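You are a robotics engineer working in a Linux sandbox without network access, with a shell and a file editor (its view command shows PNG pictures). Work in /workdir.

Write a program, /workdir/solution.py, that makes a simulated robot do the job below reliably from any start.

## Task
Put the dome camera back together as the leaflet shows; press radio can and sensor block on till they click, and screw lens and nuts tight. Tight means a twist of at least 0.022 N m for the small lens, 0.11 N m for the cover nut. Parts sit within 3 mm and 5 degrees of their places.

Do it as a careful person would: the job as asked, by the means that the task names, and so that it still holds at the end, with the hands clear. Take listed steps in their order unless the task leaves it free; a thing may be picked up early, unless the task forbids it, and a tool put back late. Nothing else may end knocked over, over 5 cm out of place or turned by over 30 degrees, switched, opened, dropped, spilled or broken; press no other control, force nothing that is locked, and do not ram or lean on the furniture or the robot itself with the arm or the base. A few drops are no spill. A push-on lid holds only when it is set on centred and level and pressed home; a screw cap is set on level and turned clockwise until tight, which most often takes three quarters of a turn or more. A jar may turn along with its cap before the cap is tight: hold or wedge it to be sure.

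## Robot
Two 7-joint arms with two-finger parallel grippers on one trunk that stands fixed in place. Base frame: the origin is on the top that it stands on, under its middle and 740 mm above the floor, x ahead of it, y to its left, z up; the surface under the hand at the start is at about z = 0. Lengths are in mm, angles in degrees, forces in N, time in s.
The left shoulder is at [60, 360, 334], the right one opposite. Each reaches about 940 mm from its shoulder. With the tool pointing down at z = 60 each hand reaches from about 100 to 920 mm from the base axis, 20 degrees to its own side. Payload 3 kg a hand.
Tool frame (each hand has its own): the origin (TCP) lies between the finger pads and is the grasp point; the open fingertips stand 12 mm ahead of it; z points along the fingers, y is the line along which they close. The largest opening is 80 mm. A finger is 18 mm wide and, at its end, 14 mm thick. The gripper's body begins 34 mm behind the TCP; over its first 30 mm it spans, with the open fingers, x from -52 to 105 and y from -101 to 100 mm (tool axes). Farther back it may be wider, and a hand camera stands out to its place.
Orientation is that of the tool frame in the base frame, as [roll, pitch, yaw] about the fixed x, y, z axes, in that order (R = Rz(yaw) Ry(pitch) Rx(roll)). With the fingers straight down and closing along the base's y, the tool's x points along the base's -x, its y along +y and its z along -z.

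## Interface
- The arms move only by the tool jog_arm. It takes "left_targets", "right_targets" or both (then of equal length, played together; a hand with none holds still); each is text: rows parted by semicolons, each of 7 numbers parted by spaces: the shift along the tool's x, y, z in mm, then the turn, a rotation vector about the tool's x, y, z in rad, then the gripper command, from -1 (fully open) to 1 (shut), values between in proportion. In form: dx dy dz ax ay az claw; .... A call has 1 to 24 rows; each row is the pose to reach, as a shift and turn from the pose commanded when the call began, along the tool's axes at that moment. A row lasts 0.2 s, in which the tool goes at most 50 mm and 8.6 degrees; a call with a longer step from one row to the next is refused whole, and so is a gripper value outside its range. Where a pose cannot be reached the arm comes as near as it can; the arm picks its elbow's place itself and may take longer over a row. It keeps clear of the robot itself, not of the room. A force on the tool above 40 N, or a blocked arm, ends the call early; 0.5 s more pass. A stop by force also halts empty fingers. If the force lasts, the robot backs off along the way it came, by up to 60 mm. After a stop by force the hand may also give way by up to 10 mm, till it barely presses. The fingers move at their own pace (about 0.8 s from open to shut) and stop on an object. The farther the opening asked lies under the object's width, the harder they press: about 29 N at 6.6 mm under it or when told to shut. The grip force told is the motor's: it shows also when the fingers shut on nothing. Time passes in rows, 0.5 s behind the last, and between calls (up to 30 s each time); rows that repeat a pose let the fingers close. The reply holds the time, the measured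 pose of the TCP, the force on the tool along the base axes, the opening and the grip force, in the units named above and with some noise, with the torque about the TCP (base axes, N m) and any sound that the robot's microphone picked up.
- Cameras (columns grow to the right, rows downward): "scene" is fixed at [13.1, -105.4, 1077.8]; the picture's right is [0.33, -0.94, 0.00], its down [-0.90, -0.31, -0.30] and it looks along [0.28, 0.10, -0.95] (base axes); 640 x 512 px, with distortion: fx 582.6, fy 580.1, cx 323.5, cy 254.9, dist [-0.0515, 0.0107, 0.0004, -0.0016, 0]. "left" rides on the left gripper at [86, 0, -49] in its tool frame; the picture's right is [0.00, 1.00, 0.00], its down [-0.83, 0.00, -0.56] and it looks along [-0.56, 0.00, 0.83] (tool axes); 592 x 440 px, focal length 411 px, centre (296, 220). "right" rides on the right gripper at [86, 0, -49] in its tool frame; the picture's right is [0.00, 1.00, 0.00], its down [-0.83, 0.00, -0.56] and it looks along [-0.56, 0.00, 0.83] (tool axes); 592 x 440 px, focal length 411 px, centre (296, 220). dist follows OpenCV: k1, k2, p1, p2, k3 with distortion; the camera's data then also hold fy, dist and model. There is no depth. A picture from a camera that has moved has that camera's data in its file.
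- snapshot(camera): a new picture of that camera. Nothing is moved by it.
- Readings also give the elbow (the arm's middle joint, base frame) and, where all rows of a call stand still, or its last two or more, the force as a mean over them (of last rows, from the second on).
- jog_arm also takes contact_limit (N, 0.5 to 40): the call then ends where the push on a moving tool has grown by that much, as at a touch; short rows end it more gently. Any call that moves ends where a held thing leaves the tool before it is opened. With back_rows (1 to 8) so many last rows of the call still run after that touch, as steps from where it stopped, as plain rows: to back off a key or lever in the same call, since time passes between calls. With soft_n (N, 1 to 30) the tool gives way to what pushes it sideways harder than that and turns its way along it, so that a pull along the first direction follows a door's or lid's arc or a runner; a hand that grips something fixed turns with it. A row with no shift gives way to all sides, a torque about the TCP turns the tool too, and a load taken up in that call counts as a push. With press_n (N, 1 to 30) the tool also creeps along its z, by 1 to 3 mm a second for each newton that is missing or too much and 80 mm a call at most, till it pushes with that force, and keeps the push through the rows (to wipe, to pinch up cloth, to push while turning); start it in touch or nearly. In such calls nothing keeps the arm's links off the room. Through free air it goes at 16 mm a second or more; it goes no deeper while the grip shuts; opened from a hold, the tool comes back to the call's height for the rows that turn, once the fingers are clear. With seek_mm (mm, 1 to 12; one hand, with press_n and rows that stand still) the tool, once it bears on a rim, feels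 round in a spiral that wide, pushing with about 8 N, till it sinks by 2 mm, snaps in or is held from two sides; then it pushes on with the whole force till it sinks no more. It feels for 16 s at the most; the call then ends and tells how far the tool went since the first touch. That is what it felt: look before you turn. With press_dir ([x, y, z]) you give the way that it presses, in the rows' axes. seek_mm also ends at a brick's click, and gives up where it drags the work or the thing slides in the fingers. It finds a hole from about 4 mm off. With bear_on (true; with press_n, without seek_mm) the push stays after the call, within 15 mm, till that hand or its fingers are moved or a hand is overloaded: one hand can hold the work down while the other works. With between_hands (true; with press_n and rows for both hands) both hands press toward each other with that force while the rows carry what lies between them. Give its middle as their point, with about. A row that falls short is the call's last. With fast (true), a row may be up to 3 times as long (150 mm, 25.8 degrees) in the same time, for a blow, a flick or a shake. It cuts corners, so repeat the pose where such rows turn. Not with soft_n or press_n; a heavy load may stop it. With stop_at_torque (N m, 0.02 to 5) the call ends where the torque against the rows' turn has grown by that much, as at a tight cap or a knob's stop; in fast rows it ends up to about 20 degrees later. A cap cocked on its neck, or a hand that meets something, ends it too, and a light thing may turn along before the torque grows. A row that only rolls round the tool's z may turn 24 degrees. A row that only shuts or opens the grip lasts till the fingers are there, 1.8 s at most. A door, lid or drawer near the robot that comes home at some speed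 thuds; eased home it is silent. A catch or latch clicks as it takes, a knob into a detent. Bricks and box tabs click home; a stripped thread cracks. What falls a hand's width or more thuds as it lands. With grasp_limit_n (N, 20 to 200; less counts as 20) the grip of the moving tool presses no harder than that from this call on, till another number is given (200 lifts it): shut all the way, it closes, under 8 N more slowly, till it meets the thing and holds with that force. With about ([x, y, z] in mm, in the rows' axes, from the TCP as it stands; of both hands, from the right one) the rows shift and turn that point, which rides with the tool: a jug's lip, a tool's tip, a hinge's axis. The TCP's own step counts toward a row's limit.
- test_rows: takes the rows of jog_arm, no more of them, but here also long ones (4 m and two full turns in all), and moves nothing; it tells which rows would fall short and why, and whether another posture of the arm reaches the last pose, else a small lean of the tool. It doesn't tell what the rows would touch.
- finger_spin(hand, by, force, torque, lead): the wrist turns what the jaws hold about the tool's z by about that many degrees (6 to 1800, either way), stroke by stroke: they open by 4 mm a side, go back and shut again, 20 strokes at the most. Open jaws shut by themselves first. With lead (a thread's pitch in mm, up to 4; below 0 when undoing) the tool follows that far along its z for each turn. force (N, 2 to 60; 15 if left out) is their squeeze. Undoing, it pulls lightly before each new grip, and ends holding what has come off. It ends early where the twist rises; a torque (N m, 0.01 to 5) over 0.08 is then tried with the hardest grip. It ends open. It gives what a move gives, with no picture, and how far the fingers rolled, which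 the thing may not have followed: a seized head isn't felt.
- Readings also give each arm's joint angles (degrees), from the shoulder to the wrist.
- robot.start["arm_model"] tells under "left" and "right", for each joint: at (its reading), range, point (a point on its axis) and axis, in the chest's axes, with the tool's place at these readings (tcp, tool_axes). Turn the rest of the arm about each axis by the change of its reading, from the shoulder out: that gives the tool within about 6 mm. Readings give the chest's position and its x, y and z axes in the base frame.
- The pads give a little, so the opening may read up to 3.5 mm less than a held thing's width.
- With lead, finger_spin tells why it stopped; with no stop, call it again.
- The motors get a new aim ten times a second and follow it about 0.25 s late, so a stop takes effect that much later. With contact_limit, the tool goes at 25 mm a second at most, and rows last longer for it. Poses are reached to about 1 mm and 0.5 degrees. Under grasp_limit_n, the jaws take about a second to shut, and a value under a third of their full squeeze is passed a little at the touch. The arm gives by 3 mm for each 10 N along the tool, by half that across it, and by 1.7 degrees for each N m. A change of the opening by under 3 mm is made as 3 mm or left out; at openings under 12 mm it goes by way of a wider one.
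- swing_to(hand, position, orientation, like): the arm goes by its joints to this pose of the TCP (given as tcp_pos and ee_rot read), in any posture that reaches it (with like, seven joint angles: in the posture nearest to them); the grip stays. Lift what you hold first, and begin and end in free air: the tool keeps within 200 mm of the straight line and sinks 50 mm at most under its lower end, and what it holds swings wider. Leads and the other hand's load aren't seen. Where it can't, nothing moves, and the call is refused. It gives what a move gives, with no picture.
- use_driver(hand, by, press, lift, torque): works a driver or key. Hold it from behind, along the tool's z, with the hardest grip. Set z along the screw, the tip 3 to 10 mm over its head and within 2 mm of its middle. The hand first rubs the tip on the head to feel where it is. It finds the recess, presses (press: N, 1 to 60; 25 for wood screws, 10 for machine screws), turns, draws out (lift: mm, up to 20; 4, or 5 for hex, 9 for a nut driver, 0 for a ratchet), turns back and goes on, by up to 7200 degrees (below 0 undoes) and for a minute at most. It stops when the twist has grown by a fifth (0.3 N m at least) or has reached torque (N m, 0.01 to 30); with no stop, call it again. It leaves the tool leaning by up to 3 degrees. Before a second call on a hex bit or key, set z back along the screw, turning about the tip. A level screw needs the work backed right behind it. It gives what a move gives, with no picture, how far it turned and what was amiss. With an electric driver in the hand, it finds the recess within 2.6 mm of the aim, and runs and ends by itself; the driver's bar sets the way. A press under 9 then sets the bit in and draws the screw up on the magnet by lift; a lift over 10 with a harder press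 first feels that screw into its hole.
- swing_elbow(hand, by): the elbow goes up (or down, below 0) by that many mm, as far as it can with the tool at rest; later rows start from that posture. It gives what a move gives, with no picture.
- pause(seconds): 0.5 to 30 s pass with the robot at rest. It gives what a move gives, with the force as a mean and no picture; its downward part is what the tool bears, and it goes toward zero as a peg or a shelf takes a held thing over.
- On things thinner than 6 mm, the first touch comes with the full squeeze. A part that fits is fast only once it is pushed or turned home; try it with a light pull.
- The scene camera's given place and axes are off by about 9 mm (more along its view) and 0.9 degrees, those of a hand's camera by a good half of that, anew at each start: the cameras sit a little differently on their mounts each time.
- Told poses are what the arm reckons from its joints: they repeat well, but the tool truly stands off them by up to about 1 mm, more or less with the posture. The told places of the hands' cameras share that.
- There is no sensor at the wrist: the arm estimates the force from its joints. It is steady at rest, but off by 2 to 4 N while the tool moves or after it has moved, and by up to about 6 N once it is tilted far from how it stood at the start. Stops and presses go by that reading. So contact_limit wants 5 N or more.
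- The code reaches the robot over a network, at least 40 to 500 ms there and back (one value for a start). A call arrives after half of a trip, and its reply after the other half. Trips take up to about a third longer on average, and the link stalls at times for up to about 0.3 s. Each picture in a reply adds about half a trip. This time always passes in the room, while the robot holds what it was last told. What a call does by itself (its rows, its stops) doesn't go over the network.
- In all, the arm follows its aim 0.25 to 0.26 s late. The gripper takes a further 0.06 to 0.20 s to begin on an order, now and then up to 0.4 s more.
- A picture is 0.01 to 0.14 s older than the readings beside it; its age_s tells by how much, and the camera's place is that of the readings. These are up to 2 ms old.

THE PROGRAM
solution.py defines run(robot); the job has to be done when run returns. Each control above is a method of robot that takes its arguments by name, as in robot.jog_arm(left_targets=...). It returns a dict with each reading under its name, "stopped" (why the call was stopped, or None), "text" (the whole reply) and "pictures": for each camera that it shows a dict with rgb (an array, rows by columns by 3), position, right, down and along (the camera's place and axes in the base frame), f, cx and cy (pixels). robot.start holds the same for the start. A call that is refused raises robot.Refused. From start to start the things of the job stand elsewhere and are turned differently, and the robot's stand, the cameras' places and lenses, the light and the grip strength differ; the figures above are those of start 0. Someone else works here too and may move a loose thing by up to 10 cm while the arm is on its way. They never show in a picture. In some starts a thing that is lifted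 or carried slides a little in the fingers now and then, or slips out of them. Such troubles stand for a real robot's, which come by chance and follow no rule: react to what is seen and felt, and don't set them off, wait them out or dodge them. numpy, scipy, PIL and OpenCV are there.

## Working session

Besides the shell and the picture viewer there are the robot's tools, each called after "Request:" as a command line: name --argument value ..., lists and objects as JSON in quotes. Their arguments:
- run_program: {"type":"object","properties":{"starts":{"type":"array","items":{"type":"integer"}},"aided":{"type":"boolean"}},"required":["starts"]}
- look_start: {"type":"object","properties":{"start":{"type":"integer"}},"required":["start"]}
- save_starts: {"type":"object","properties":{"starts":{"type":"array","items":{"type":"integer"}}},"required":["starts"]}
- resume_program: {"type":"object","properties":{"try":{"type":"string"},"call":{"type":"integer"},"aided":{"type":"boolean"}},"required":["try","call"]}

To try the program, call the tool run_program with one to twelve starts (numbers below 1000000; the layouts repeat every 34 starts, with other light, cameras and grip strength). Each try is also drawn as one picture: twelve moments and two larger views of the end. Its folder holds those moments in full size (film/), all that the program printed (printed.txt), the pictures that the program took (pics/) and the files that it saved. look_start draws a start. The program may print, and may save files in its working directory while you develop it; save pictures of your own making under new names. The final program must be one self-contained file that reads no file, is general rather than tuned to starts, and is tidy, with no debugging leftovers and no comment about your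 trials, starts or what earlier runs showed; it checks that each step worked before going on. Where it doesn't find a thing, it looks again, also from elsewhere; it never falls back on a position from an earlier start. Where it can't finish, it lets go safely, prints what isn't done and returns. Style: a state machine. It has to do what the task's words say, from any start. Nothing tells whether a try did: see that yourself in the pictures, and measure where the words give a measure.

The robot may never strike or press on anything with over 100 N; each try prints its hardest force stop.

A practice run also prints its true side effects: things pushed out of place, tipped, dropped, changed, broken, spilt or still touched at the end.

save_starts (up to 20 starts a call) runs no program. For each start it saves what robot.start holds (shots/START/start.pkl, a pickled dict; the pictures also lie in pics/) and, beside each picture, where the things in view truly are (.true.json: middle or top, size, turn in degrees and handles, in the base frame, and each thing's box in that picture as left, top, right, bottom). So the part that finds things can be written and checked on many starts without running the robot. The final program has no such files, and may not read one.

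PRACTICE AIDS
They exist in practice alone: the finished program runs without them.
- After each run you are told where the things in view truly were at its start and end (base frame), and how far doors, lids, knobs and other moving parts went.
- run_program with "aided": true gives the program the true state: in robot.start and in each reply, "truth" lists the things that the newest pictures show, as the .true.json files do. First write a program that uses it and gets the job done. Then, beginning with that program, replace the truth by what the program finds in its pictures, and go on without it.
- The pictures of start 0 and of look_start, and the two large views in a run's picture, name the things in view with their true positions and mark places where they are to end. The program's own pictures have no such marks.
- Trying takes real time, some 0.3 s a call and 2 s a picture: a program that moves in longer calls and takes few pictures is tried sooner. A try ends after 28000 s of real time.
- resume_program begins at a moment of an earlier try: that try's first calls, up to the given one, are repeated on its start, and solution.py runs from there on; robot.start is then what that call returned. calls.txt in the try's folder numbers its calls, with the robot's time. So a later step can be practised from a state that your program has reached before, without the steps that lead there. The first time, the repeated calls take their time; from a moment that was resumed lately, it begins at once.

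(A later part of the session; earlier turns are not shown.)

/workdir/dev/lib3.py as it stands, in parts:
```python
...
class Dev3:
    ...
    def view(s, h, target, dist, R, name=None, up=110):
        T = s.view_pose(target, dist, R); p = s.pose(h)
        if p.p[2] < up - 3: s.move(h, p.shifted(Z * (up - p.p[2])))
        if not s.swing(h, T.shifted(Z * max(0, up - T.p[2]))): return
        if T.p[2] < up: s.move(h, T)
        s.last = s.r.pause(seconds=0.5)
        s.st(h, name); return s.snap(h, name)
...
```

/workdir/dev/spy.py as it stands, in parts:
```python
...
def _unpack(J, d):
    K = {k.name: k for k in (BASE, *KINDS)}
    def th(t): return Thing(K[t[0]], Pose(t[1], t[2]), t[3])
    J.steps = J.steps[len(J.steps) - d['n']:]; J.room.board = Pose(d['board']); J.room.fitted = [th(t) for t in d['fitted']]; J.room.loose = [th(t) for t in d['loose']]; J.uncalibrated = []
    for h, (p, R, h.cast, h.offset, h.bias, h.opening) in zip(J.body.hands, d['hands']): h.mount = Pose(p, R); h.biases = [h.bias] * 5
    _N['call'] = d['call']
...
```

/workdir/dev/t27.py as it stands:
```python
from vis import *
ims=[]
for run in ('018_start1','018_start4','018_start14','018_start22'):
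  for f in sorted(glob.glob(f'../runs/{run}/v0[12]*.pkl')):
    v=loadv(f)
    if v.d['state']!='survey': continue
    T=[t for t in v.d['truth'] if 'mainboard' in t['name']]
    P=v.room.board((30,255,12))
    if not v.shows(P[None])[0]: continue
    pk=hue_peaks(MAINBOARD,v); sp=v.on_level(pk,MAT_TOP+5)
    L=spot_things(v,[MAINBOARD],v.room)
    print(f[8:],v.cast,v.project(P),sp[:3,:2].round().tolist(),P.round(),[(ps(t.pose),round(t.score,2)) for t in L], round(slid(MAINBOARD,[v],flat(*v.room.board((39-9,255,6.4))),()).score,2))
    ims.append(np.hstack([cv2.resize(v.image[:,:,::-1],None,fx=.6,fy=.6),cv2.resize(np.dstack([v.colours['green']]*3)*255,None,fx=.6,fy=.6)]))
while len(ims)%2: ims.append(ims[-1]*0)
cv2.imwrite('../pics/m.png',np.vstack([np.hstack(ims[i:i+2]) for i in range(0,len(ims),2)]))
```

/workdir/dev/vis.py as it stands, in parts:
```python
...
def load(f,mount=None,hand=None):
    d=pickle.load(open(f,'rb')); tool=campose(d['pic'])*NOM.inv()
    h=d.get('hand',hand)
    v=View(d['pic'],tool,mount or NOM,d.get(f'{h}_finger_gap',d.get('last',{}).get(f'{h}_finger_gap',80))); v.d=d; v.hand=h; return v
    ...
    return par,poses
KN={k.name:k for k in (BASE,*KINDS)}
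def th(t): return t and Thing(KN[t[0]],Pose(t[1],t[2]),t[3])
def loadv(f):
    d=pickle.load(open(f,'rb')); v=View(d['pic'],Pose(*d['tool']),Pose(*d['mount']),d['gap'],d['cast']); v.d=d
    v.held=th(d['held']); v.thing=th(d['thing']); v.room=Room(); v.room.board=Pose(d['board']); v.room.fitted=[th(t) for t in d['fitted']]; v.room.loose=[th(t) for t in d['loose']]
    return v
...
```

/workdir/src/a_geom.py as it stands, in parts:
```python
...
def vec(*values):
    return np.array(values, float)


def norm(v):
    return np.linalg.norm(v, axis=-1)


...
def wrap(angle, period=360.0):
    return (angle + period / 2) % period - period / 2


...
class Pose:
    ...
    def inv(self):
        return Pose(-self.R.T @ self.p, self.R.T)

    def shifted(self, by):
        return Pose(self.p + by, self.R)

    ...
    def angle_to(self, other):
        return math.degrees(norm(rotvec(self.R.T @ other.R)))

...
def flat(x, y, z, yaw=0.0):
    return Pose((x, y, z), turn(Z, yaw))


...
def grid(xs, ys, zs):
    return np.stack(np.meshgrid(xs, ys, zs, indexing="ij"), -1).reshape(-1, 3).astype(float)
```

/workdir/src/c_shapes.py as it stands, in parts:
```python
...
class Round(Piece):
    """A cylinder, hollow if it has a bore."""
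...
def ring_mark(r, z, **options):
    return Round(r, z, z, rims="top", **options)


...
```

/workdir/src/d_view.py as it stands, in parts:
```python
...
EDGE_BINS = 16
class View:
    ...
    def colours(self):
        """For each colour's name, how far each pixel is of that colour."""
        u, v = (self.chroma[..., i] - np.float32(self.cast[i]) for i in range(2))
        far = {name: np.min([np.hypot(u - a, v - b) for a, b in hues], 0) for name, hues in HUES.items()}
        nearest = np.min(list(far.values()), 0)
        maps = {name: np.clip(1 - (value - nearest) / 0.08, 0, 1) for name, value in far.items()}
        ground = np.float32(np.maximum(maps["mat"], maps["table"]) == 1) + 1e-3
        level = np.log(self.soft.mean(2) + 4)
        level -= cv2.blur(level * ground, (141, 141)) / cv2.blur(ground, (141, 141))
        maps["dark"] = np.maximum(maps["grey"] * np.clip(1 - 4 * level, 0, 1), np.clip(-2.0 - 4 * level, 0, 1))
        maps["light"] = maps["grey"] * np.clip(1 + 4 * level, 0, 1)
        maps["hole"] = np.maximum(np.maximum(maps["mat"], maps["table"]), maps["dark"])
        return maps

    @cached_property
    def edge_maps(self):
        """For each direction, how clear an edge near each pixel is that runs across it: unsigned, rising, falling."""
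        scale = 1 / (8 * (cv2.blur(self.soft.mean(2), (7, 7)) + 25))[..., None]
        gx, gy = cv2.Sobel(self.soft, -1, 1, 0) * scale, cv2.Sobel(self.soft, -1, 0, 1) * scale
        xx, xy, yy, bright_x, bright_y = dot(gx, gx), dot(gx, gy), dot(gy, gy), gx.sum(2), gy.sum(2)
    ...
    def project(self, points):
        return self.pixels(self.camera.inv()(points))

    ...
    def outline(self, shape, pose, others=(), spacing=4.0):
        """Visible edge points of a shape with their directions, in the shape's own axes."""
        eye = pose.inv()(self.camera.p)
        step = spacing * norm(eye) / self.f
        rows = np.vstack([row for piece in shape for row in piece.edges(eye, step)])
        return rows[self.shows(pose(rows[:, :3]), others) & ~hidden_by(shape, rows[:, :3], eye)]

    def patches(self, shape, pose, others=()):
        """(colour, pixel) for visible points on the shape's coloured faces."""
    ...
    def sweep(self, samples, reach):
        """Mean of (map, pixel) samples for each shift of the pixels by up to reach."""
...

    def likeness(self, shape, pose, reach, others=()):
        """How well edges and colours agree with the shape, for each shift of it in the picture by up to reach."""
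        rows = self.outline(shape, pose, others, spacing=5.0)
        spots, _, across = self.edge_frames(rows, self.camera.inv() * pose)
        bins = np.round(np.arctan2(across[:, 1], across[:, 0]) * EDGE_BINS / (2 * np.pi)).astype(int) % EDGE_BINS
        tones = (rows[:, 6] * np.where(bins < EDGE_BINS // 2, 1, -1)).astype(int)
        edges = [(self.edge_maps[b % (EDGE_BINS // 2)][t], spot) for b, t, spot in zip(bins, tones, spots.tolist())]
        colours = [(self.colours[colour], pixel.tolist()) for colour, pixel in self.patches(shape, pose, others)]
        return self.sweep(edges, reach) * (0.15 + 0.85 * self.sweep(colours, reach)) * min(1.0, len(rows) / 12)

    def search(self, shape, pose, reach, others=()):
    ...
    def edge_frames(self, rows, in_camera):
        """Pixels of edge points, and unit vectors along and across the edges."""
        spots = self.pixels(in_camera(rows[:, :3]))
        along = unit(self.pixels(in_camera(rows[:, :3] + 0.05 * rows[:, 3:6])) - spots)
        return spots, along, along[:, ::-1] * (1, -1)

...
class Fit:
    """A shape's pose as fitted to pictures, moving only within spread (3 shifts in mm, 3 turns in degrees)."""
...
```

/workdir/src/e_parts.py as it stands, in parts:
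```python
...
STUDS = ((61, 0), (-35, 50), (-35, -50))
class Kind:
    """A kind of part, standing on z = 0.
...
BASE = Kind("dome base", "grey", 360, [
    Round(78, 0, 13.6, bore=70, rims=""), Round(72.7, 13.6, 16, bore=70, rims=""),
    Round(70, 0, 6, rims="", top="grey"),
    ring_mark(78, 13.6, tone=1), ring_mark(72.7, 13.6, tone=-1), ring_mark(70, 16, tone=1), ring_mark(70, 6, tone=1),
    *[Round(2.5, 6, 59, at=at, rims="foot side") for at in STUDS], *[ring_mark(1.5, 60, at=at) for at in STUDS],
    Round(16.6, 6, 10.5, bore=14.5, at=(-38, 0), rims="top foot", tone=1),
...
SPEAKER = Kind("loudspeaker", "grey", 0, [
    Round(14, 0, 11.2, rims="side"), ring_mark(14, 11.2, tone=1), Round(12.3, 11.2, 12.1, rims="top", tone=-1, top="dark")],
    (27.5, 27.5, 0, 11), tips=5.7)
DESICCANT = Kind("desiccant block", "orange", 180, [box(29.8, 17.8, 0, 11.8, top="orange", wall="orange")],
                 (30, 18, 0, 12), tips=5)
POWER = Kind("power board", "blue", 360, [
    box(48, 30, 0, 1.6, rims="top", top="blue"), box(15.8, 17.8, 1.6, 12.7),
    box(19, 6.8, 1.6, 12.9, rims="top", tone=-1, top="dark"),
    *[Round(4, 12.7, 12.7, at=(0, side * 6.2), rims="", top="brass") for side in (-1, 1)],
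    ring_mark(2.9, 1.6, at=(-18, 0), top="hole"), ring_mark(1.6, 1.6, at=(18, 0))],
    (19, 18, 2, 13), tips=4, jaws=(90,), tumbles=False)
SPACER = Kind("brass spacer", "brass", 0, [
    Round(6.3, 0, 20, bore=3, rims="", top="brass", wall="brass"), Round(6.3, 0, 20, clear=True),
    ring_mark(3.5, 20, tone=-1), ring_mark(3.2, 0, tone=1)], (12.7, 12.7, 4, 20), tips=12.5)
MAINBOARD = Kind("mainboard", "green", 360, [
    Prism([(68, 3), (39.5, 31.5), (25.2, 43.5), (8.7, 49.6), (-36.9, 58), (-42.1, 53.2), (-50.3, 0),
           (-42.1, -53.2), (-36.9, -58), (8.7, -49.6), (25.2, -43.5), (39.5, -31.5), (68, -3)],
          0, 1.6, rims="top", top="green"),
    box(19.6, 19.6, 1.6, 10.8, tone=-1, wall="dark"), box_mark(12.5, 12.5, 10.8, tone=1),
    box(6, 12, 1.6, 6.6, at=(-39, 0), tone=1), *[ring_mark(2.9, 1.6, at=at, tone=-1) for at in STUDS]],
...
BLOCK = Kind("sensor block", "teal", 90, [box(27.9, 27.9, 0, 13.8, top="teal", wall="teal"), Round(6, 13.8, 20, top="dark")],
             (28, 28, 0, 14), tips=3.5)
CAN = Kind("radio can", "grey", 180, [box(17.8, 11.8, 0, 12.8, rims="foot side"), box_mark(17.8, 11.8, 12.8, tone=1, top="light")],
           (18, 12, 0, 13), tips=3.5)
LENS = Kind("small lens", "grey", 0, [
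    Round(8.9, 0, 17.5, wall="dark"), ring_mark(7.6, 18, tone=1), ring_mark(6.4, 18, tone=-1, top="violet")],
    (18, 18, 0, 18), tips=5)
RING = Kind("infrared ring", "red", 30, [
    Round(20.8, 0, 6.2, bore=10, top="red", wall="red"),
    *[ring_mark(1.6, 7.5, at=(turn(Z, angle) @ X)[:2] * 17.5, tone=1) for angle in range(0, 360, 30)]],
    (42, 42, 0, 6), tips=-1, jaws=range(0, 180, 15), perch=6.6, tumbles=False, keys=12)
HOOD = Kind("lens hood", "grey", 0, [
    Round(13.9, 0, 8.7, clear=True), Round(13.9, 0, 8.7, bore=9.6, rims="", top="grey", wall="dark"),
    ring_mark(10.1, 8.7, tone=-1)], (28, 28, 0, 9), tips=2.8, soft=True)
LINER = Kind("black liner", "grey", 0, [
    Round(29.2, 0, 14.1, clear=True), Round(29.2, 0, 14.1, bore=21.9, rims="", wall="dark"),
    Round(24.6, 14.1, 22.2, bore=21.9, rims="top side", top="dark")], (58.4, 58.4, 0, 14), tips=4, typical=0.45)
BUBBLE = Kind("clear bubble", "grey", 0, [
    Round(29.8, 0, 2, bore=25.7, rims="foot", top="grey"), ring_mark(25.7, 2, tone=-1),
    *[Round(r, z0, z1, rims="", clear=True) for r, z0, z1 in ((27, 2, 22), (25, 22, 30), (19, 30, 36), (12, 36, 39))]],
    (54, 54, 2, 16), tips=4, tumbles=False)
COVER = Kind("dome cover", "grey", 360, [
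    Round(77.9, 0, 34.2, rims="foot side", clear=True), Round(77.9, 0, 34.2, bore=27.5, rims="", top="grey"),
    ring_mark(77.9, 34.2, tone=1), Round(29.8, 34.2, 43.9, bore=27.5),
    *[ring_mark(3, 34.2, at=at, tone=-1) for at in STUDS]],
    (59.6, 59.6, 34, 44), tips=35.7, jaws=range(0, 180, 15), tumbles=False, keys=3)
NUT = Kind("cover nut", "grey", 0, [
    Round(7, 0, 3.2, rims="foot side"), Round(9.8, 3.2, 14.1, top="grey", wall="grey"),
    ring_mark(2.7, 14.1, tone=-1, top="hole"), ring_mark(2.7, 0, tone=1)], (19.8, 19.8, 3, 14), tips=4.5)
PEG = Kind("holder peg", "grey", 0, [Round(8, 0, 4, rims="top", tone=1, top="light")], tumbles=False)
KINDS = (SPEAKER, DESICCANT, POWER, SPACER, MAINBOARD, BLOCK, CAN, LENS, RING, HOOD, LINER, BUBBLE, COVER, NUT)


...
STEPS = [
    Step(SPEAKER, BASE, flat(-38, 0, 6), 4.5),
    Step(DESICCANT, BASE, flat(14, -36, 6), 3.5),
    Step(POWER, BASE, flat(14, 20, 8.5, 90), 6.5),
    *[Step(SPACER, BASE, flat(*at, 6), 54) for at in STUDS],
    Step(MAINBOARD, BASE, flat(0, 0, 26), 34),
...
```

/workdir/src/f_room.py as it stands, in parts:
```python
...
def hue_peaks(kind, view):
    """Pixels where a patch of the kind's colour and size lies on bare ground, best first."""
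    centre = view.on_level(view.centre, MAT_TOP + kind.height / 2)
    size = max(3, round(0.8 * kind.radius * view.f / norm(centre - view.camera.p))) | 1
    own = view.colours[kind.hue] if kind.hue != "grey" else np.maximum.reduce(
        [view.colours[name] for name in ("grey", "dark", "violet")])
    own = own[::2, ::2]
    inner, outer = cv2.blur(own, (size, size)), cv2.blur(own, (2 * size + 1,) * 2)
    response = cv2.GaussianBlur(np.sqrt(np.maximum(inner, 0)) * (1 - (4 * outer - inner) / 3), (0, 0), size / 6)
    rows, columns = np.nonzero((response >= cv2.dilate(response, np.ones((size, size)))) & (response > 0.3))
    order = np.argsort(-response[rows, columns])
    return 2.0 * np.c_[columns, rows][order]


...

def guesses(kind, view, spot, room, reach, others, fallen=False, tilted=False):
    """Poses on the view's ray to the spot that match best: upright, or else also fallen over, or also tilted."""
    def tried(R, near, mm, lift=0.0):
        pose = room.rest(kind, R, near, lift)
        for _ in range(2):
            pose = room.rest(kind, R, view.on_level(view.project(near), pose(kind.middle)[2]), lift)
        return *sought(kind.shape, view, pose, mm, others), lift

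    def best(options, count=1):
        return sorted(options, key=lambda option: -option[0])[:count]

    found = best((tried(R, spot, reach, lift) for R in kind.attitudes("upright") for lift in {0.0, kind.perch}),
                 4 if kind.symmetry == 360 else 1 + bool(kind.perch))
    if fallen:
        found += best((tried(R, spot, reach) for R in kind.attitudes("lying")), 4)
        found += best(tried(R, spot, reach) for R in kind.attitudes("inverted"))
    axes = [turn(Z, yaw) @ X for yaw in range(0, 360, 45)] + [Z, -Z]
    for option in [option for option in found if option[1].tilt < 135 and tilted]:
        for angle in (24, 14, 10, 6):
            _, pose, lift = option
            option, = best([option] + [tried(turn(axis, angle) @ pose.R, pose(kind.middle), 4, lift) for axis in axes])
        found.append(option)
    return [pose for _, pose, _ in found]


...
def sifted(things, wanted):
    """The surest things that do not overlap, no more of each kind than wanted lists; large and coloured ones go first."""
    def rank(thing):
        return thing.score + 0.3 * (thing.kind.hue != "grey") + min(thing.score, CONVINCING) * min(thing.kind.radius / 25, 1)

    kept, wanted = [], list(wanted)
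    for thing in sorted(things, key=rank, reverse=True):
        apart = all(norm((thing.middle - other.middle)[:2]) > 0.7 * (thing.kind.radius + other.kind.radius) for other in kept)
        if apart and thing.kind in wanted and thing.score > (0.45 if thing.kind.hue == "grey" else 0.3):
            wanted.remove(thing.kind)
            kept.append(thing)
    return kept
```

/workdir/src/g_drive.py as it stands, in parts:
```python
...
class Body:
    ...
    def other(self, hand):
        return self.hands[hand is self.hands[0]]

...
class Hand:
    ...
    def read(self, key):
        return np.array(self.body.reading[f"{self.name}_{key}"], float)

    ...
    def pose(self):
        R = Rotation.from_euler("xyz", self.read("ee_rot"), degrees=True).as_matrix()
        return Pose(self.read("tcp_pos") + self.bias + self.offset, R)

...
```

```bash
cd /workdir; cp -r src src_old2; python3 - <<'E'
import re
def sub(f,a,b,n=1):
    s=open(f).read(); assert s.count(a)>=1,(f,a); 
    assert n==0 or s.count(a)==n,(f,a,s.count(a)); open(f,'w').write(s.replace(a,b))
f='src/d_view.py'
sub(f,'''        maps["hole"] =''','''        maps["glossy"] = np.maximum(maps["green"], maps["light"])
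        maps["hole"] =''')
sub(f,'''        return maps

    def pixels(''','''        return maps

    @cached_property
    def wide_edge_maps(self):
        return np.array([[cv2.dilate(m, np.ones((4, 4))) for m in tones] for tones in self.edge_maps])

    def pixels(''')
sub(f,'''    def likeness(self, shape, pose, reach, others=()):
        """How well edges and colours agree with the shape, for each shift of it in the picture by up to reach."""
        rows = self.outline(shape, pose, others, spacing=5.0)
        spots, _, across = self.edge_frames(rows, self.camera.inv() * pose)
        bins = np.round(np.arctan2(across[:, 1], across[:, 0]) * EDGE_BINS / (2 * np.pi)).astype(int) % EDGE_BINS
        tones = (rows[:, 6] * np.where(bins < EDGE_BINS // 2, 1, -1)).astype(int)
        edges = [(self.edge_maps[b % (EDGE_BINS // 2)][t], spot) for b, t, spot in zip(bins, tones, spots.tolist())]
        colours = [(self.colours[colour], pixel.tolist()) for colour, pixel in self.patches(shape, pose, others)]
        return self.sweep(edges, reach) * (0.15 + 0.85 * self.sweep(colours, reach)) * min(1.0, len(rows) / 12)
''','''    def edge_points(self, shape, pose, others):
        """Visible edge points of a shape, with the direction and the tone by which each picks its edge map."""
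        rows = self.outline(shape, pose, others, spacing=5.0)
        _, _, across = self.edge_frames(rows, self.camera.inv() * pose)
        bins = np.round(np.arctan2(across[:, 1], across[:, 0]) * EDGE_BINS / (2 * np.pi)).astype(int) % EDGE_BINS
        tones = (rows[:, 6] * np.where(bins < EDGE_BINS // 2, 1, -1)).astype(int)
        return pose(rows[:, :3]), bins % (EDGE_BINS // 2), tones

    def likeness(self, shape, pose, reach, others=()):
        """How well edges and colours agree with the shape, for each shift of it in the picture by up to reach."""
        points, bins, tones = self.edge_points(shape, pose, others)
        edges = [(self.edge_maps[b][t], spot) for b, t, spot in zip(bins, tones, self.project(points).tolist())]
        colours = [(self.colours[colour], pixel.tolist()) for colour, pixel in self.patches(shape, pose, others)]
        return self.sweep(edges, reach) * (0.15 + 0.85 * self.sweep(colours, reach)) * min(1.0, len(points) / 12)

    def evidence(self, shape, pose, shifts, others=()):
        """For each shift of the shape in the room, how many of its edge points speak for it rather than against."""
        points, bins, tones = self.edge_points(shape, pose, others)
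        spots = np.clip(self.project(points + shifts[:, None]).round(), 0, vec(*self.image.shape[1::-1]) - 1).astype(int)
        return (self.wide_edge_maps[bins, tones, spots[..., 1], spots[..., 0]] - 0.3).sum(1)
''')
f='src/e_parts.py'
sub(f,'''*[Round(2.5, 6, 59, at=at, rims="foot side") for at in STUDS]''','''*[Round(2.5, 6, 59, at=at, rims="side", clear=True) for at in STUDS]''')
sub(f,'''Kind("mainboard", "green"''','''Kind("mainboard", "glossy"''')
sub(f,'''rims="top", top="green"''','''rims="top", top="glossy"''')
sub(f,'''PEG = Kind("holder peg", "grey", 0, [Round(8, 0, 4, rims="top", tone=1, top="light")], tumbles=False)
KINDS = (SPEAKER, DESICCANT, POWER, SPACER, MAINBOARD, BLOCK, CAN, LENS, RING, HOOD, LINER, BUBBLE, COVER, NUT)
''','''
# What shows of the studs once the cover is on.
STUD_ENDS = [piece for at in STUDS for piece in (Round(2.5, 34.2, 45.2, at=at, rims="side"), ring_mark(1.5, 46.2, at=at))]
''')
f='src/f_room.py'
sub(f,'''    inner, outer = cv2.blur(own, (size, size)), cv2.blur(own, (2 * size + 1,) * 2)''','''    inner, outer = (cv2.blur(own, (side, side), borderType=cv2.BORDER_CONSTANT) for side in (size, 2 * size + 1))''')
sub(f,'''def guesses(''','''def sighting(kind, view, pose, others):
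    """The Fit of a large part of the assembly, which may have been pushed and turned a little."""
    ends = STUD_ENDS if kind is COVER else []
    shape, keys = kind.shape + ends, kind.keys + ends
    step = 3 * norm(pose.p - view.camera.p) / view.f
    span = np.arange(-9, 9 + step, step)
    shifts = grid(span, span, [0])

    def turned(start, most):
        angle = math.degrees(step / kind.radius)
        return [start * flat(0, 0, 0, yaw * angle) for yaw in range(-int(most / angle), int(most / angle) + 1)]

    def fitted(start):
        return Fit(shape, [view], start, (1, 1, 0, 0, 0, 1 if kind.symmetry else 0), (6, 4, 3, 2), others)

    starts = turned(pose, 8 if kind.symmetry and not keys else 0)
    evidence = np.array([view.evidence(shape, start, shifts, others) for start in starts]) - norm(shifts)
    best, shift = np.unravel_index(evidence.argmax(), evidence.shape)
    fit = fitted(starts[best].shifted(shifts[shift]))
    if keys:
        fit = fitted(max(turned(fit.pose, 16), key=lambda start: view.evidence(
            keys, start, np.zeros((1, 3)), [(shape, start), *others])[0] - 0.2 * start.angle_to(pose)))
    return max(fitted(pose), fit, key=lambda option: option.support)


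def guesses(''')
sub(f,'''    """The surest things that do not overlap, no more of each kind than wanted lists; large and coloured ones go first."""''',
'''    """The surest things that do not overlap, large and coloured ones first; beyond those wanted, only very sure ones."""''')
sub(f,'''    kept, wanted = [], list(wanted)
    for thing in sorted(things, key=rank, reverse=True):
        apart = all(norm((thing.middle - other.middle)[:2]) > 0.7 * (thing.kind.radius + other.kind.radius) for other in kept)
        if apart and thing.kind in wanted and thing.score > (0.45 if thing.kind.hue == "grey" else 0.3):
            wanted.remove(thing.kind)
            kept.append(thing)
''','''    kept = []
    for thing in sorted(things, key=rank, reverse=True):
        apart = all(norm((thing.middle - other.middle)[:2]) > 0.7 * (thing.kind.radius + other.kind.radius) for other in kept)
        surplus = sum(other.kind is thing.kind for other in kept) >= wanted.count(thing.kind)
        if apart and thing.kind in wanted and thing.score > (0.75 if surplus else 0.45 if thing.kind.hue == "grey" else 0.3):
            kept.append(thing)
''')
E
cd dev; sed -i 's/KN={k.name:k for k in (BASE,\*KINDS)}/KINDS=tuple(dict.fromkeys(s.kind for s in STEPS)); KN={k.name:k for k in (BASE,*KINDS)}/' vis.py
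sed -i 's/K = {k.name: k for k in (BASE, \*KINDS)}/K = {k.name: k for k in (BASE, *[s.kind for s in STEPS])}/' spy.py
python3 t27.py 2>/dev/null
cat > t28.py <<'E'
from vis import *
rng=np.random.default_rng(0)
for run in sys.argv[1:]:
  for f in sorted(glob.glob(f'../runs/{run}/v*.pkl')):
    d=pickle.load(open(f,'rb'))
    if d['state'] not in('align','verify','preview','relocate'): continue
    v=loadv(f); step=STEPS[d['step']]
    L=[t for t in v.room.fitted if (t.kind is step.host if d['state'] in('align','preview') else t.kind in (BASE,MAINBOARD,COVER))][-1]
    others=[t.body for t in v.room.fitted if t is not L]+([(v.held.kind.shape,v.tool*v.held.pose)] if v.held else [])+([v.thing.body] if d['state']=='verify' else [])
    t0=time.time(); f0=sighting(L.kind,v,L.pose,others); t0=time.time()-t0
    E=[]
    for k in range(3):
        P=(f0.pose*flat(*rng.uniform(-5,5,2),0,rng.uniform(-1,1)*(6 if L.kind is MAINBOARD else 12)))
        f1=sighting(L.kind,v,P,others); E.append('%.1f/%.1f/%.2f'%(norm(f1.pose.p-f0.pose.p),abs(wrap(f1.pose.yaw-f0.pose.yaw))*bool(L.kind.symmetry),f1.support))
    bad=sighting(L.kind,v,f0.pose*flat(25,-20,0,0),others)
    T=[(t['centre'][:2],t['yaw']+90) for t in d['truth'] or [] if t['name']==('dome cover' if L.kind is COVER else 'dome base')]
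    print(f[12:-4],d['state'][:3],step.kind.name[-6:],L.kind.name[-5:],f0.pose.p[:2].round(1),'%.1f s%.2f n%d'%(f0.pose.yaw,f0.support,f0.count),T and T[0],' '.join(E),'bad %.2f'%bad.support,'%.1fs'%t0)
E
(python3 t28.py 018_start1 > /tmp/a.txt &  python3 t28.py 018_start22 018_start14 > /tmp/b.txt; wait); cat /tmp/a.txt; grep -v "  *base " /tmp/b.txt
```

```text
018_start1/v013.pkl [0.   0.07] [158.81 176.24] [[325.0, 97.0], [424.0, -104.0], [644.0, 263.0]] [330. 101.  20.] [('[329.69 101.22  14.4 ] y-0.3 t0.0', 0.94)] 0.94
018_start1/v016.pkl [0.   0.07] [479.68 115.79] [[303.0, -154.0], [330.0, 103.0], [585.0, 7.0]] [330. 101.  20.] [('[330.47 101.42  14.4 ] y-0.2 t0.0', 1.38)] 1.38
018_start4/v013.pkl [-0.04  0.1 ] [190.31 119.6 ] [[312.0, 208.0], [572.0, 67.0], [578.0, 500.0]] [329. 200.  20.] [('[329.73 200.41  14.4 ] y0.3 t0.0', 1.09)] 1.1
018_start4/v016.pkl [-0.04  0.1 ] [402.41  44.26] [[301.0, -55.0], [327.0, 192.0], [557.0, 53.0]] [329. 200.  20.] [('[328.44 200.66  14.4 ] y0.2 t0.0', 1.2)] 1.2
018_start14/v013.pkl [-0.04  0.1 ] [156.4  188.36] [[329.0, 148.0]] [330. 152.  20.] [('[329.88 151.15  14.4 ] y0.2 t0.0', 0.98)] 0.98
018_start14/v016.pkl [-0.04  0.1 ] [478.71 126.08] [[301.0, -105.0], [324.0, 151.0], [554.0, 44.0]] [330. 152.  20.] [('[328.91 151.49  14.4 ] y0.2 t0.0', 1.28)] 1.28
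018_start22/v013.pkl [-0.01  0.08] [197.45 116.03] [[312.0, 209.0], [568.0, 61.0]] [330. 200.  20.] [('[329.61 200.21  14.4 ] y0.2 t0.0', 1.23)] 1.23
018_start22/v016.pkl [-0.01  0.08] [415.3   40.15] [[302.0, -55.0], [560.0, 74.0], [327.0, 192.0]] [330. 200.  20.] [('[328.67 200.47  14.4 ] y0.2 t0.0', 1.19)] 1.19
start1/v023 ali peaker  base [ 300.9 -154.7] -0.3 s0.49 n700 [] 0.0/0.0/0.49 0.0/0.0/0.49 0.0/0.0/0.49 bad 0.16 0.4s
start1/v024 ver peaker  base [ 300.7 -154.7] -0.2 s0.60 n1209 [] 0.0/0.0/0.59 0.0/0.0/0.59 0.0/0.0/0.60 bad 0.08 0.3s
start1/v033 ali  block  base [ 300.  -154.2] -0.2 s0.55 n681 [] 0.0/0.0/0.55 0.0/0.0/0.55 0.0/0.0/0.55 bad 0.06 0.4s
start1/v034 ver  block  base [ 300.1 -154.4] -0.2 s0.56 n1195 [] 0.0/0.0/0.56 0.0/0.0/0.56 0.0/0.0/0.56 bad 0.13 0.3s
start1/v037 ali  board  base [ 300.3 -154.9] -0.5 s0.58 n807 [] 0.0/0.0/0.58 0.0/0.0/0.58 0.0/0.0/0.58 bad 0.08 0.4s
start1/v038 ver  board  base [ 300.5 -154.5] -0.3 s0.59 n1157 [] 0.0/0.0/0.59 0.0/0.0/0.59 0.0/0.0/0.59 bad 0.08 0.4s
start1/v042 ali spacer  base [ 300.2 -154. ] -0.1 s0.62 n823 [] 0.0/0.0/0.62 0.0/0.0/0.62 0.0/0.0/0.62 bad 0.08 0.3s
start1/v043 ver spacer  base [ 300.4 -153.7] -0.1 s0.59 n753 [] 0.0/0.0/0.59 0.0/0.0/0.59 0.0/0.0/0.59 bad 0.08 0.4s
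start1/v047 ali spacer  base [ 300.2 -154.9] -0.3 s0.67 n774 [] 0.0/0.0/0.67 0.0/0.0/0.67 0.0/0.0/0.67 bad 0.12 0.3s
start1/v048 ver spacer  base [ 300.3 -155. ] -0.2 s0.63 n855 [] 0.0/0.0/0.63 0.0/0.0/0.63 0.0/0.0/0.63 bad 0.11 0.3s
start1/v056 ali spacer  base [ 301.  -154.5] -0.2 s0.58 n833 [] 0.0/0.0/0.58 0.0/0.0/0.58 0.0/0.0/0.58 bad 0.07 0.3s
start1/v059 ver spacer  base [ 301.7 -151.2] -1.0 s0.57 n730 [] 0.0/0.0/0.57 0.0/0.0/0.57 0.0/0.0/0.57 bad 0.09 0.4s
start1/v062 ali nboard  base [ 301.4 -151.2] -0.6 s0.76 n418 [] 0.0/0.0/0.76 0.0/0.0/0.76 0.0/0.0/0.76 bad 0.12 0.4s
start1/v063 ver nboard  base [ 301.3 -151.4] -0.6 s0.58 n794 [] 0.0/0.0/0.58 0.0/0.0/0.58 0.0/0.0/0.58 bad 0.11 0.4s
start1/v066 ali  block board [ 302. -152.] -0.6 s0.74 n354 [] 0.0/0.0/0.73 0.0/0.0/0.75 0.0/0.0/0.73 bad 0.27 0.3s
start1/v067 ver  block board [ 301.6 -151.8] -0.8 s0.81 n337 [] 0.0/0.0/0.81 0.0/0.0/0.81 0.0/0.0/0.81 bad 0.20 0.3s
start1/v071 ali io can board [ 300.9 -151.8] -0.6 s0.82 n393 [] 0.0/0.0/0.82 0.0/0.0/0.82 0.0/0.0/0.82 bad 0.23 0.5s
start1/v072 ver io can board [ 300.7 -151.9] -0.7 s0.83 n252 [] 0.0/0.0/0.83 0.0/0.0/0.84 0.0/0.0/0.83 bad 0.24 0.3s
start1/v075 ali l lens board [ 301.5 -151.7] -0.9 s0.74 n216 [] 0.1/0.1/0.76 0.0/0.0/0.75 0.0/0.0/0.75 bad 0.26 0.2s
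start1/v076 ver l lens board [ 301.6 -152.1] -0.4 s0.84 n277 [] 0.0/0.0/0.84 0.0/0.0/0.84 0.0/0.0/0.84 bad 0.21 0.2s
start1/v079 ali d ring board [ 300.9 -151.9] -0.6 s0.74 n224 [] 0.0/0.0/0.74 0.1/0.1/0.77 0.1/0.1/0.75 bad 0.22 0.2s
start1/v080 ver d ring board [ 301.1 -151.7] -0.5 s0.81 n273 [] 0.0/0.0/0.82 0.0/0.0/0.82 0.0/0.0/0.81 bad 0.17 0.2s
start1/v083 ali s hood board [ 301.4 -151.8] -0.2 s0.83 n237 [] 0.0/0.0/0.82 0.0/0.0/0.82 0.0/0.0/0.83 bad 0.36 0.2s
start1/v084 ver s hood board [ 301.4 -151.8] -0.2 s0.84 n270 [] 0.0/0.0/0.83 0.0/0.0/0.84 0.0/0.0/0.83 bad 0.26 0.2s
start1/v087 ali  liner board [ 301.8 -152.4] -0.4 s0.81 n220 [] 0.0/0.0/0.80 0.0/0.0/0.81 0.0/0.0/0.81 bad 0.31 0.2s
start1/v088 ver  liner board [ 302. -152.] -0.4 s0.72 n263 [] 0.4/0.3/0.71 0.0/0.0/0.72 0.4/0.3/0.72 bad 0.24 0.2s
start1/v091 ali bubble liner [ 301.3 -153.6] 14.8 s0.74 n261 [] 0.0/0.0/0.74 0.0/0.0/0.74 0.1/0.0/0.72 bad 0.30 0.1s
start1/v092 ver bubble board [ 301.5 -151.9] -0.6 s0.64 n255 [] 0.0/0.0/0.64 0.0/0.0/0.64 0.0/0.0/0.64 bad 0.27 0.2s
start1/v094 pre  cover  base [ 301.4 -151.1] -0.5 s0.79 n659 [] 0.0/0.0/0.79 0.0/0.0/0.79 0.0/0.0/0.79 bad 0.12 0.4s
start1/v096 ali  cover  base [ 301.3 -151.5] -0.5 s0.92 n13 [] 0.0/6.6/0.92 0.0/1.0/0.92 2.6/12.0/0.49 bad 0.04 0.4s
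start1/v097 ver  cover board [ 301.9 -151.3] -0.6 s0.00 n0 [] 4.3/4.3/0.00 3.8/5.8/0.00 3.5/5.8/0.00 bad 0.00 0.1s
start1/v101 ali er nut cover [ 301.6 -151.2] -0.4 s0.58 n373 ([301.0, -152.0], 0.0) 0.0/0.1/0.56 0.0/0.0/0.58 0.0/0.0/0.57 bad 0.06 0.2s
start1/v103 ver er nut cover [ 305.  -147.5] -0.3 s0.64 n409 ([305.0, -149.0], -8.0) 0.0/2.7/0.63 0.0/0.7/0.63 0.1/9.1/0.63 bad 0.06 0.3s
start1/v112 ali er nut cover [ 306.1 -145.9] -6.4 s0.48 n363 ([305.0, -149.0], -8.0) 0.1/0.1/0.49 0.1/0.1/0.49 0.1/5.4/0.49 bad 0.16 0.2s
start1/v114 ver er nut cover [ 304.2 -151.8] -9.9 s0.34 n482 ([305.0, -150.0], -13.0) 0.1/0.1/0.34 0.2/0.1/0.34 0.3/0.2/0.33 bad 0.11 0.3s
start1/v122 ali er nut cover [ 309.5 -141.7] -9.2 s0.35 n376 ([305.0, -150.0], -13.0) 2.2/1.3/0.24 0.1/0.0/0.35 0.1/0.1/0.35 bad 0.16 0.3s
start1/v123 rel er nut cover [ 306.4 -146.4] -1.1 s0.35 n313 ([305.0, -150.0], -13.0) 2.0/8.8/0.39 2.7/16.9/0.41 2.6/13.3/0.34 bad 0.10 0.2s
start1/v128 ali er nut cover [ 307.3 -154.2] -135.6 s0.22 n605 ([305.0, -150.0], -13.0) 7.1/6.1/0.20 1.9/3.0/0.24 0.0/0.0/0.22 bad 0.14 0.3s
start1/v129 rel er nut cover [ 306.9 -150.2] -139.3 s0.34 n301 ([305.0, -150.0], -13.0) 2.1/2.4/0.36 1.4/1.3/0.32 4.4/3.2/0.34 bad 0.12 0.2s
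start1/v130 ali er nut cover [ 304.1 -142.2] 9.4 s0.15 n321 ([305.0, -150.0], -13.0) 2.4/5.2/0.16 2.2/5.8/0.18 5.8/2.8/0.12 bad 0.08 0.3s
start1/v131 rel er nut cover [ 302.9 -145.8] -2.4 s0.19 n237 ([305.0, -150.0], -13.0) 3.9/0.6/0.20 1.8/7.3/0.25 2.6/20.1/0.28 bad 0.12 0.2s
start22/v060 ali  block board [300.5 -56.2] 1.0 s0.72 n361 [] 0.0/0.0/0.72 0.0/0.0/0.72 0.4/0.4/0.69 bad 0.19 0.3s
start22/v061 ver  block board [300.7 -55.9] 0.9 s0.64 n339 [] 0.0/0.0/0.61 0.0/0.0/0.60 0.0/0.0/0.63 bad 0.21 0.3s
start22/v065 ali io can board [300.9 -55.7] 1.0 s0.78 n210 [] 0.0/0.0/0.79 0.0/0.0/0.77 0.0/0.0/0.78 bad 0.39 0.2s
start22/v066 ver io can board [301. -56.] 1.0 s0.86 n257 [] 0.0/0.0/0.87 0.0/0.0/0.86 0.0/0.0/0.86 bad 0.32 0.2s
start22/v069 ali l lens board [301.2 -56.7] 0.5 s0.68 n224 [] 0.0/0.0/0.67 0.0/0.0/0.69 0.0/0.0/0.67 bad 0.32 0.2s
start22/v070 ver l lens board [301.1 -56.6] 1.2 s0.82 n276 [] 0.0/0.0/0.82 0.0/0.0/0.82 0.0/0.0/0.82 bad 0.32 0.2s
start22/v073 ali d ring board [301.1 -57.4] 1.5 s0.85 n247 [] 0.0/0.0/0.86 0.0/0.0/0.86 0.0/0.0/0.86 bad 0.22 0.3s
start22/v074 ver d ring board [300.6 -57.4] 1.1 s0.89 n286 [] 0.0/0.0/0.89 0.0/0.0/0.88 0.0/0.0/0.89 bad 0.22 0.2s
start22/v077 ali s hood board [301.3 -57.2] 1.0 s0.76 n220 [] 0.0/0.0/0.75 0.0/0.0/0.76 0.0/0.0/0.76 bad 0.19 0.2s
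start22/v078 ver s hood board [301.5 -57.1] 0.8 s0.74 n263 [] 0.1/0.1/0.74 0.1/0.1/0.73 0.1/0.1/0.73 bad 0.19 0.2s
start22/v081 ali  liner board [301.1 -57. ] 0.5 s0.73 n205 [] 0.0/0.0/0.72 0.0/0.0/0.72 0.0/0.0/0.72 bad 0.28 0.2s
start22/v082 ver  liner board [301.2 -57.1] 0.5 s0.85 n291 [] 0.0/0.0/0.85 0.0/0.0/0.84 0.0/0.0/0.85 bad 0.28 0.3s
start22/v085 ali bubble liner [300.7 -57.3] 30.9 s0.75 n258 [] 0.7/0.0/0.68 0.7/0.0/0.68 0.7/0.0/0.68 bad 0.27 0.1s
start22/v086 ver bubble board [301. -57.] 0.4 s0.73 n295 [] 0.0/0.0/0.72 0.0/0.0/0.73 0.0/0.0/0.72 bad 0.25 0.2s
start22/v091 ver  cover board [301.1 -56.6] 0.5 s0.00 n0 [] 4.3/4.3/0.00 3.8/5.8/0.00 3.5/5.8/0.00 bad 0.00 0.1s
start22/v094 ali er nut cover [301.4 -57.3] 0.6 s0.62 n503 ([302.0, -57.0], 1.0) 0.0/0.0/0.61 0.0/0.1/0.61 0.0/0.0/0.61 bad 0.06 0.3s
start22/v096 ver er nut cover [303.8 -53.9] -1.9 s0.58 n519 ([305.0, -54.0], -3.0) 0.0/0.0/0.56 0.0/0.1/0.56 0.0/0.1/0.57 bad 0.08 0.2s
start22/v101 ali er nut cover [307.1 -51.5] -2.5 s0.36 n356 ([305.0, -54.0], -3.0) 0.6/0.8/0.33 0.4/0.2/0.32 0.3/1.1/0.37 bad 0.14 0.3s
start22/v102 rel er nut cover [303.6 -53.2] 0.2 s0.51 n330 ([305.0, -54.0], -3.0) 2.3/2.1/0.48 2.0/2.0/0.51 2.3/2.5/0.51 bad 0.13 0.2s
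start22/v107 ali er nut cover [313.6 -50.8] 5.0 s0.27 n349 ([305.0, -54.0], -3.0) 4.6/6.9/0.25 0.1/1.6/0.26 3.0/2.8/0.26 bad 0.11 0.3s
start22/v108 rel er nut cover [304.2 -54.3] 1.7 s0.35 n323 ([305.0, -54.0], -3.0) 1.0/8.1/0.34 1.0/4.2/0.33 0.6/0.4/0.36 bad 0.13 0.2s
start22/v109 ali er nut cover [297.6 -56.1] -122.9 s0.23 n341 ([305.0, -54.0], -3.0) 1.5/2.0/0.21 0.2/0.0/0.23 0.2/0.0/0.22 bad 0.13 0.3s
start22/v110 rel er nut cover [302.1 -54.8] -111.5 s0.26 n319 ([305.0, -54.0], -3.0) 4.8/4.2/0.25 4.7/3.8/0.26 5.2/1.9/0.24 bad 0.11 0.2s
start22/v115 ali er nut cover [316.8 -57.7] -5.9 s0.27 n227 ([305.0, -54.0], -3.0) 1.8/1.5/0.23 1.8/1.5/0.24 0.6/0.8/0.24 bad 0.11 0.2s
start22/v116 rel er nut cover [314.8 -55.5] -1.5 s0.24 n331 ([305.0, -54.0], -3.0) 1.6/1.3/0.28 1.7/1.2/0.26 2.2/1.6/0.30 bad 0.13 0.2s
start22/v117 ali er nut cover [320.5 -64.7] -120.7 s0.07 n211 ([305.0, -54.0], -3.0) 7.7/2.0/0.09 5.8/6.5/0.10 0.1/1.2/0.08 bad 0.04 0.3s
start22/v118 rel er nut cover [322.1 -61.3] -135.2 s0.08 n330 ([305.0, -54.0], -3.0) 0.4/10.6/0.09 2.8/6.6/0.07 7.1/2.4/0.09 bad 0.13 0.2s
start14/v058 ali  block board [ 296.5 -104.2] -0.8 s0.67 n352 [] 0.0/0.0/0.67 0.0/0.0/0.68 0.0/0.0/0.67 bad 0.32 0.3s
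start14/v059 ver  block board [ 296.3 -104.3] -0.7 s0.77 n336 [] 0.0/0.0/0.78 0.0/0.0/0.77 0.0/0.0/0.77 bad 0.27 0.3s
start14/v062 ali io can board [ 297.1 -104.4] -0.7 s0.78 n200 [] 0.0/0.0/0.77 0.0/0.0/0.77 0.0/0.0/0.76 bad 0.37 0.2s
start14/v064 ver io can board [ 294.8 -104.9] -0.1 s0.82 n255 [] 0.0/0.0/0.82 0.0/0.0/0.82 0.0/0.0/0.82 bad 0.26 0.2s
start14/v067 ali l lens board [ 294.6 -105.4] 0.1 s0.83 n257 [] 0.0/0.0/0.83 0.0/0.0/0.83 0.0/0.0/0.83 bad 0.23 0.2s
start14/v068 ver l lens board [ 294.2 -105.6] 0.4 s0.79 n277 [] 0.0/0.0/0.78 0.0/0.0/0.79 0.0/0.0/0.79 bad 0.24 0.2s
start14/v071 ali d ring board [ 294.4 -105. ] 0.2 s0.75 n218 [] 0.1/0.1/0.72 0.1/0.1/0.71 0.0/0.0/0.74 bad 0.20 0.2s
start14/v072 ver d ring board [ 294.5 -104.7] 0.4 s0.78 n277 [] 0.1/0.1/0.78 0.0/0.0/0.79 0.0/0.0/0.78 bad 0.20 0.3s
start14/v075 ali s hood board [ 294.  -105.3] 0.7 s0.71 n249 [] 0.0/0.0/0.72 0.0/0.0/0.71 0.0/0.0/0.71 bad 0.33 0.2s
start14/v076 ver s hood board [ 293.6 -105.2] 0.1 s0.67 n291 [] 0.1/0.0/0.67 0.1/0.1/0.70 0.2/0.0/0.63 bad 0.25 0.3s
start14/v079 ali  liner board [ 293.7 -105.5] 0.2 s0.71 n209 [] 0.0/0.0/0.72 0.0/0.0/0.72 0.0/0.0/0.72 bad 0.33 0.2s
start14/v080 ver  liner board [ 293.4 -105.4] 0.2 s0.69 n270 [] 0.0/0.0/0.69 0.0/0.0/0.69 0.0/0.0/0.68 bad 0.29 0.2s
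start14/v083 ali bubble liner [ 294.5 -106.3] 15.4 s0.77 n271 [] 0.8/0.0/0.72 0.8/0.0/0.72 0.0/0.0/0.77 bad 0.28 0.1s
start14/v084 ver bubble board [ 293.9 -104.5] 0.3 s0.56 n293 [] 0.0/0.0/0.57 0.0/0.0/0.57 0.6/0.3/0.51 bad 0.31 0.2s
start14/v089 ver  cover board [ 294.1 -104.5] -0.5 s0.00 n0 [] 5.1/3.4/0.00 3.1/2.0/0.00 3.5/0.3/0.00 bad 0.00 0.2s
start14/v093 ali er nut cover [ 292.8 -106.5] 0.9 s0.41 n490 ([294.0, -107.0], 0.0) 0.0/0.0/0.41 0.0/0.0/0.41 0.0/0.0/0.42 bad 0.10 0.4s
start14/v094 rel er nut cover [ 293.4 -103. ] 2.1 s0.49 n353 ([294.0, -107.0], 0.0) 3.0/1.8/0.48 3.0/0.2/0.47 4.1/2.1/0.49 bad 0.12 0.2s
start14/v095 ali er nut cover [ 287.2 -105.6] 0.1 s0.29 n446 ([294.0, -107.0], 0.0) 0.3/0.3/0.28 2.0/1.7/0.26 2.0/1.7/0.26 bad 0.06 0.3s
start14/v096 rel er nut cover [ 292.1 -104.3] -0.6 s0.25 n353 ([294.0, -107.0], 0.0) 4.4/0.3/0.26 5.0/6.2/0.28 2.2/1.9/0.24 bad 0.10 0.2s
start14/v101 ali er nut cover [291.4 -99. ] 0.1 s0.18 n322 ([294.0, -107.0], 0.0) 6.6/6.5/0.24 5.9/1.0/0.21 5.7/0.2/0.19 bad 0.06 0.3s
start14/v102 rel er nut cover [304.7 -96.2] -2.3 s0.19 n355 ([294.0, -107.0], 0.0) 0.1/0.1/0.19 6.9/3.3/0.16 6.9/2.9/0.17 bad 0.08 0.2s
start14/v103 ali er nut cover [291.3 -99.3] 0.2 s0.19 n321 ([294.0, -107.0], 0.0) 6.7/5.6/0.24 6.4/6.2/0.24 13.4/9.1/0.28 bad 0.05 0.3s
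start14/v104 rel er nut cover [305. -96.] -2.3 s0.19 n355 ([294.0, -107.0], 0.0) 8.0/4.1/0.17 4.4/3.8/0.18 6.9/5.1/0.15 bad 0.07 0.2s
start14/v109 ali er nut cover [292.5 -98.2] -0.6 s0.15 n322 ([294.0, -107.0], 0.0) 10.4/1.1/0.22 4.9/7.6/0.21 2.3/2.5/0.20 bad 0.05 0.3s
start14/v110 rel er nut cover [304.4 -95.7] -2.0 s0.21 n355 ([294.0, -107.0], 0.0) 15.5/12.3/0.20 7.7/5.4/0.17 1.3/5.5/0.15 bad 0.07 0.2s
start14/v111 ali er nut cover [292.3 -97.9] -4.8 s0.14 n321 ([294.0, -107.0], 0.0) 7.4/5.6/0.21 7.3/6.4/0.20 8.2/1.3/0.24 bad 0.06 0.3s
start14/v112 rel er nut cover [305.  -95.9] -2.1 s0.20 n355 ([294.0, -107.0], 0.0) 7.0/3.5/0.18 6.5/3.3/0.16 6.6/3.5/0.17 bad 0.07 0.2s
```

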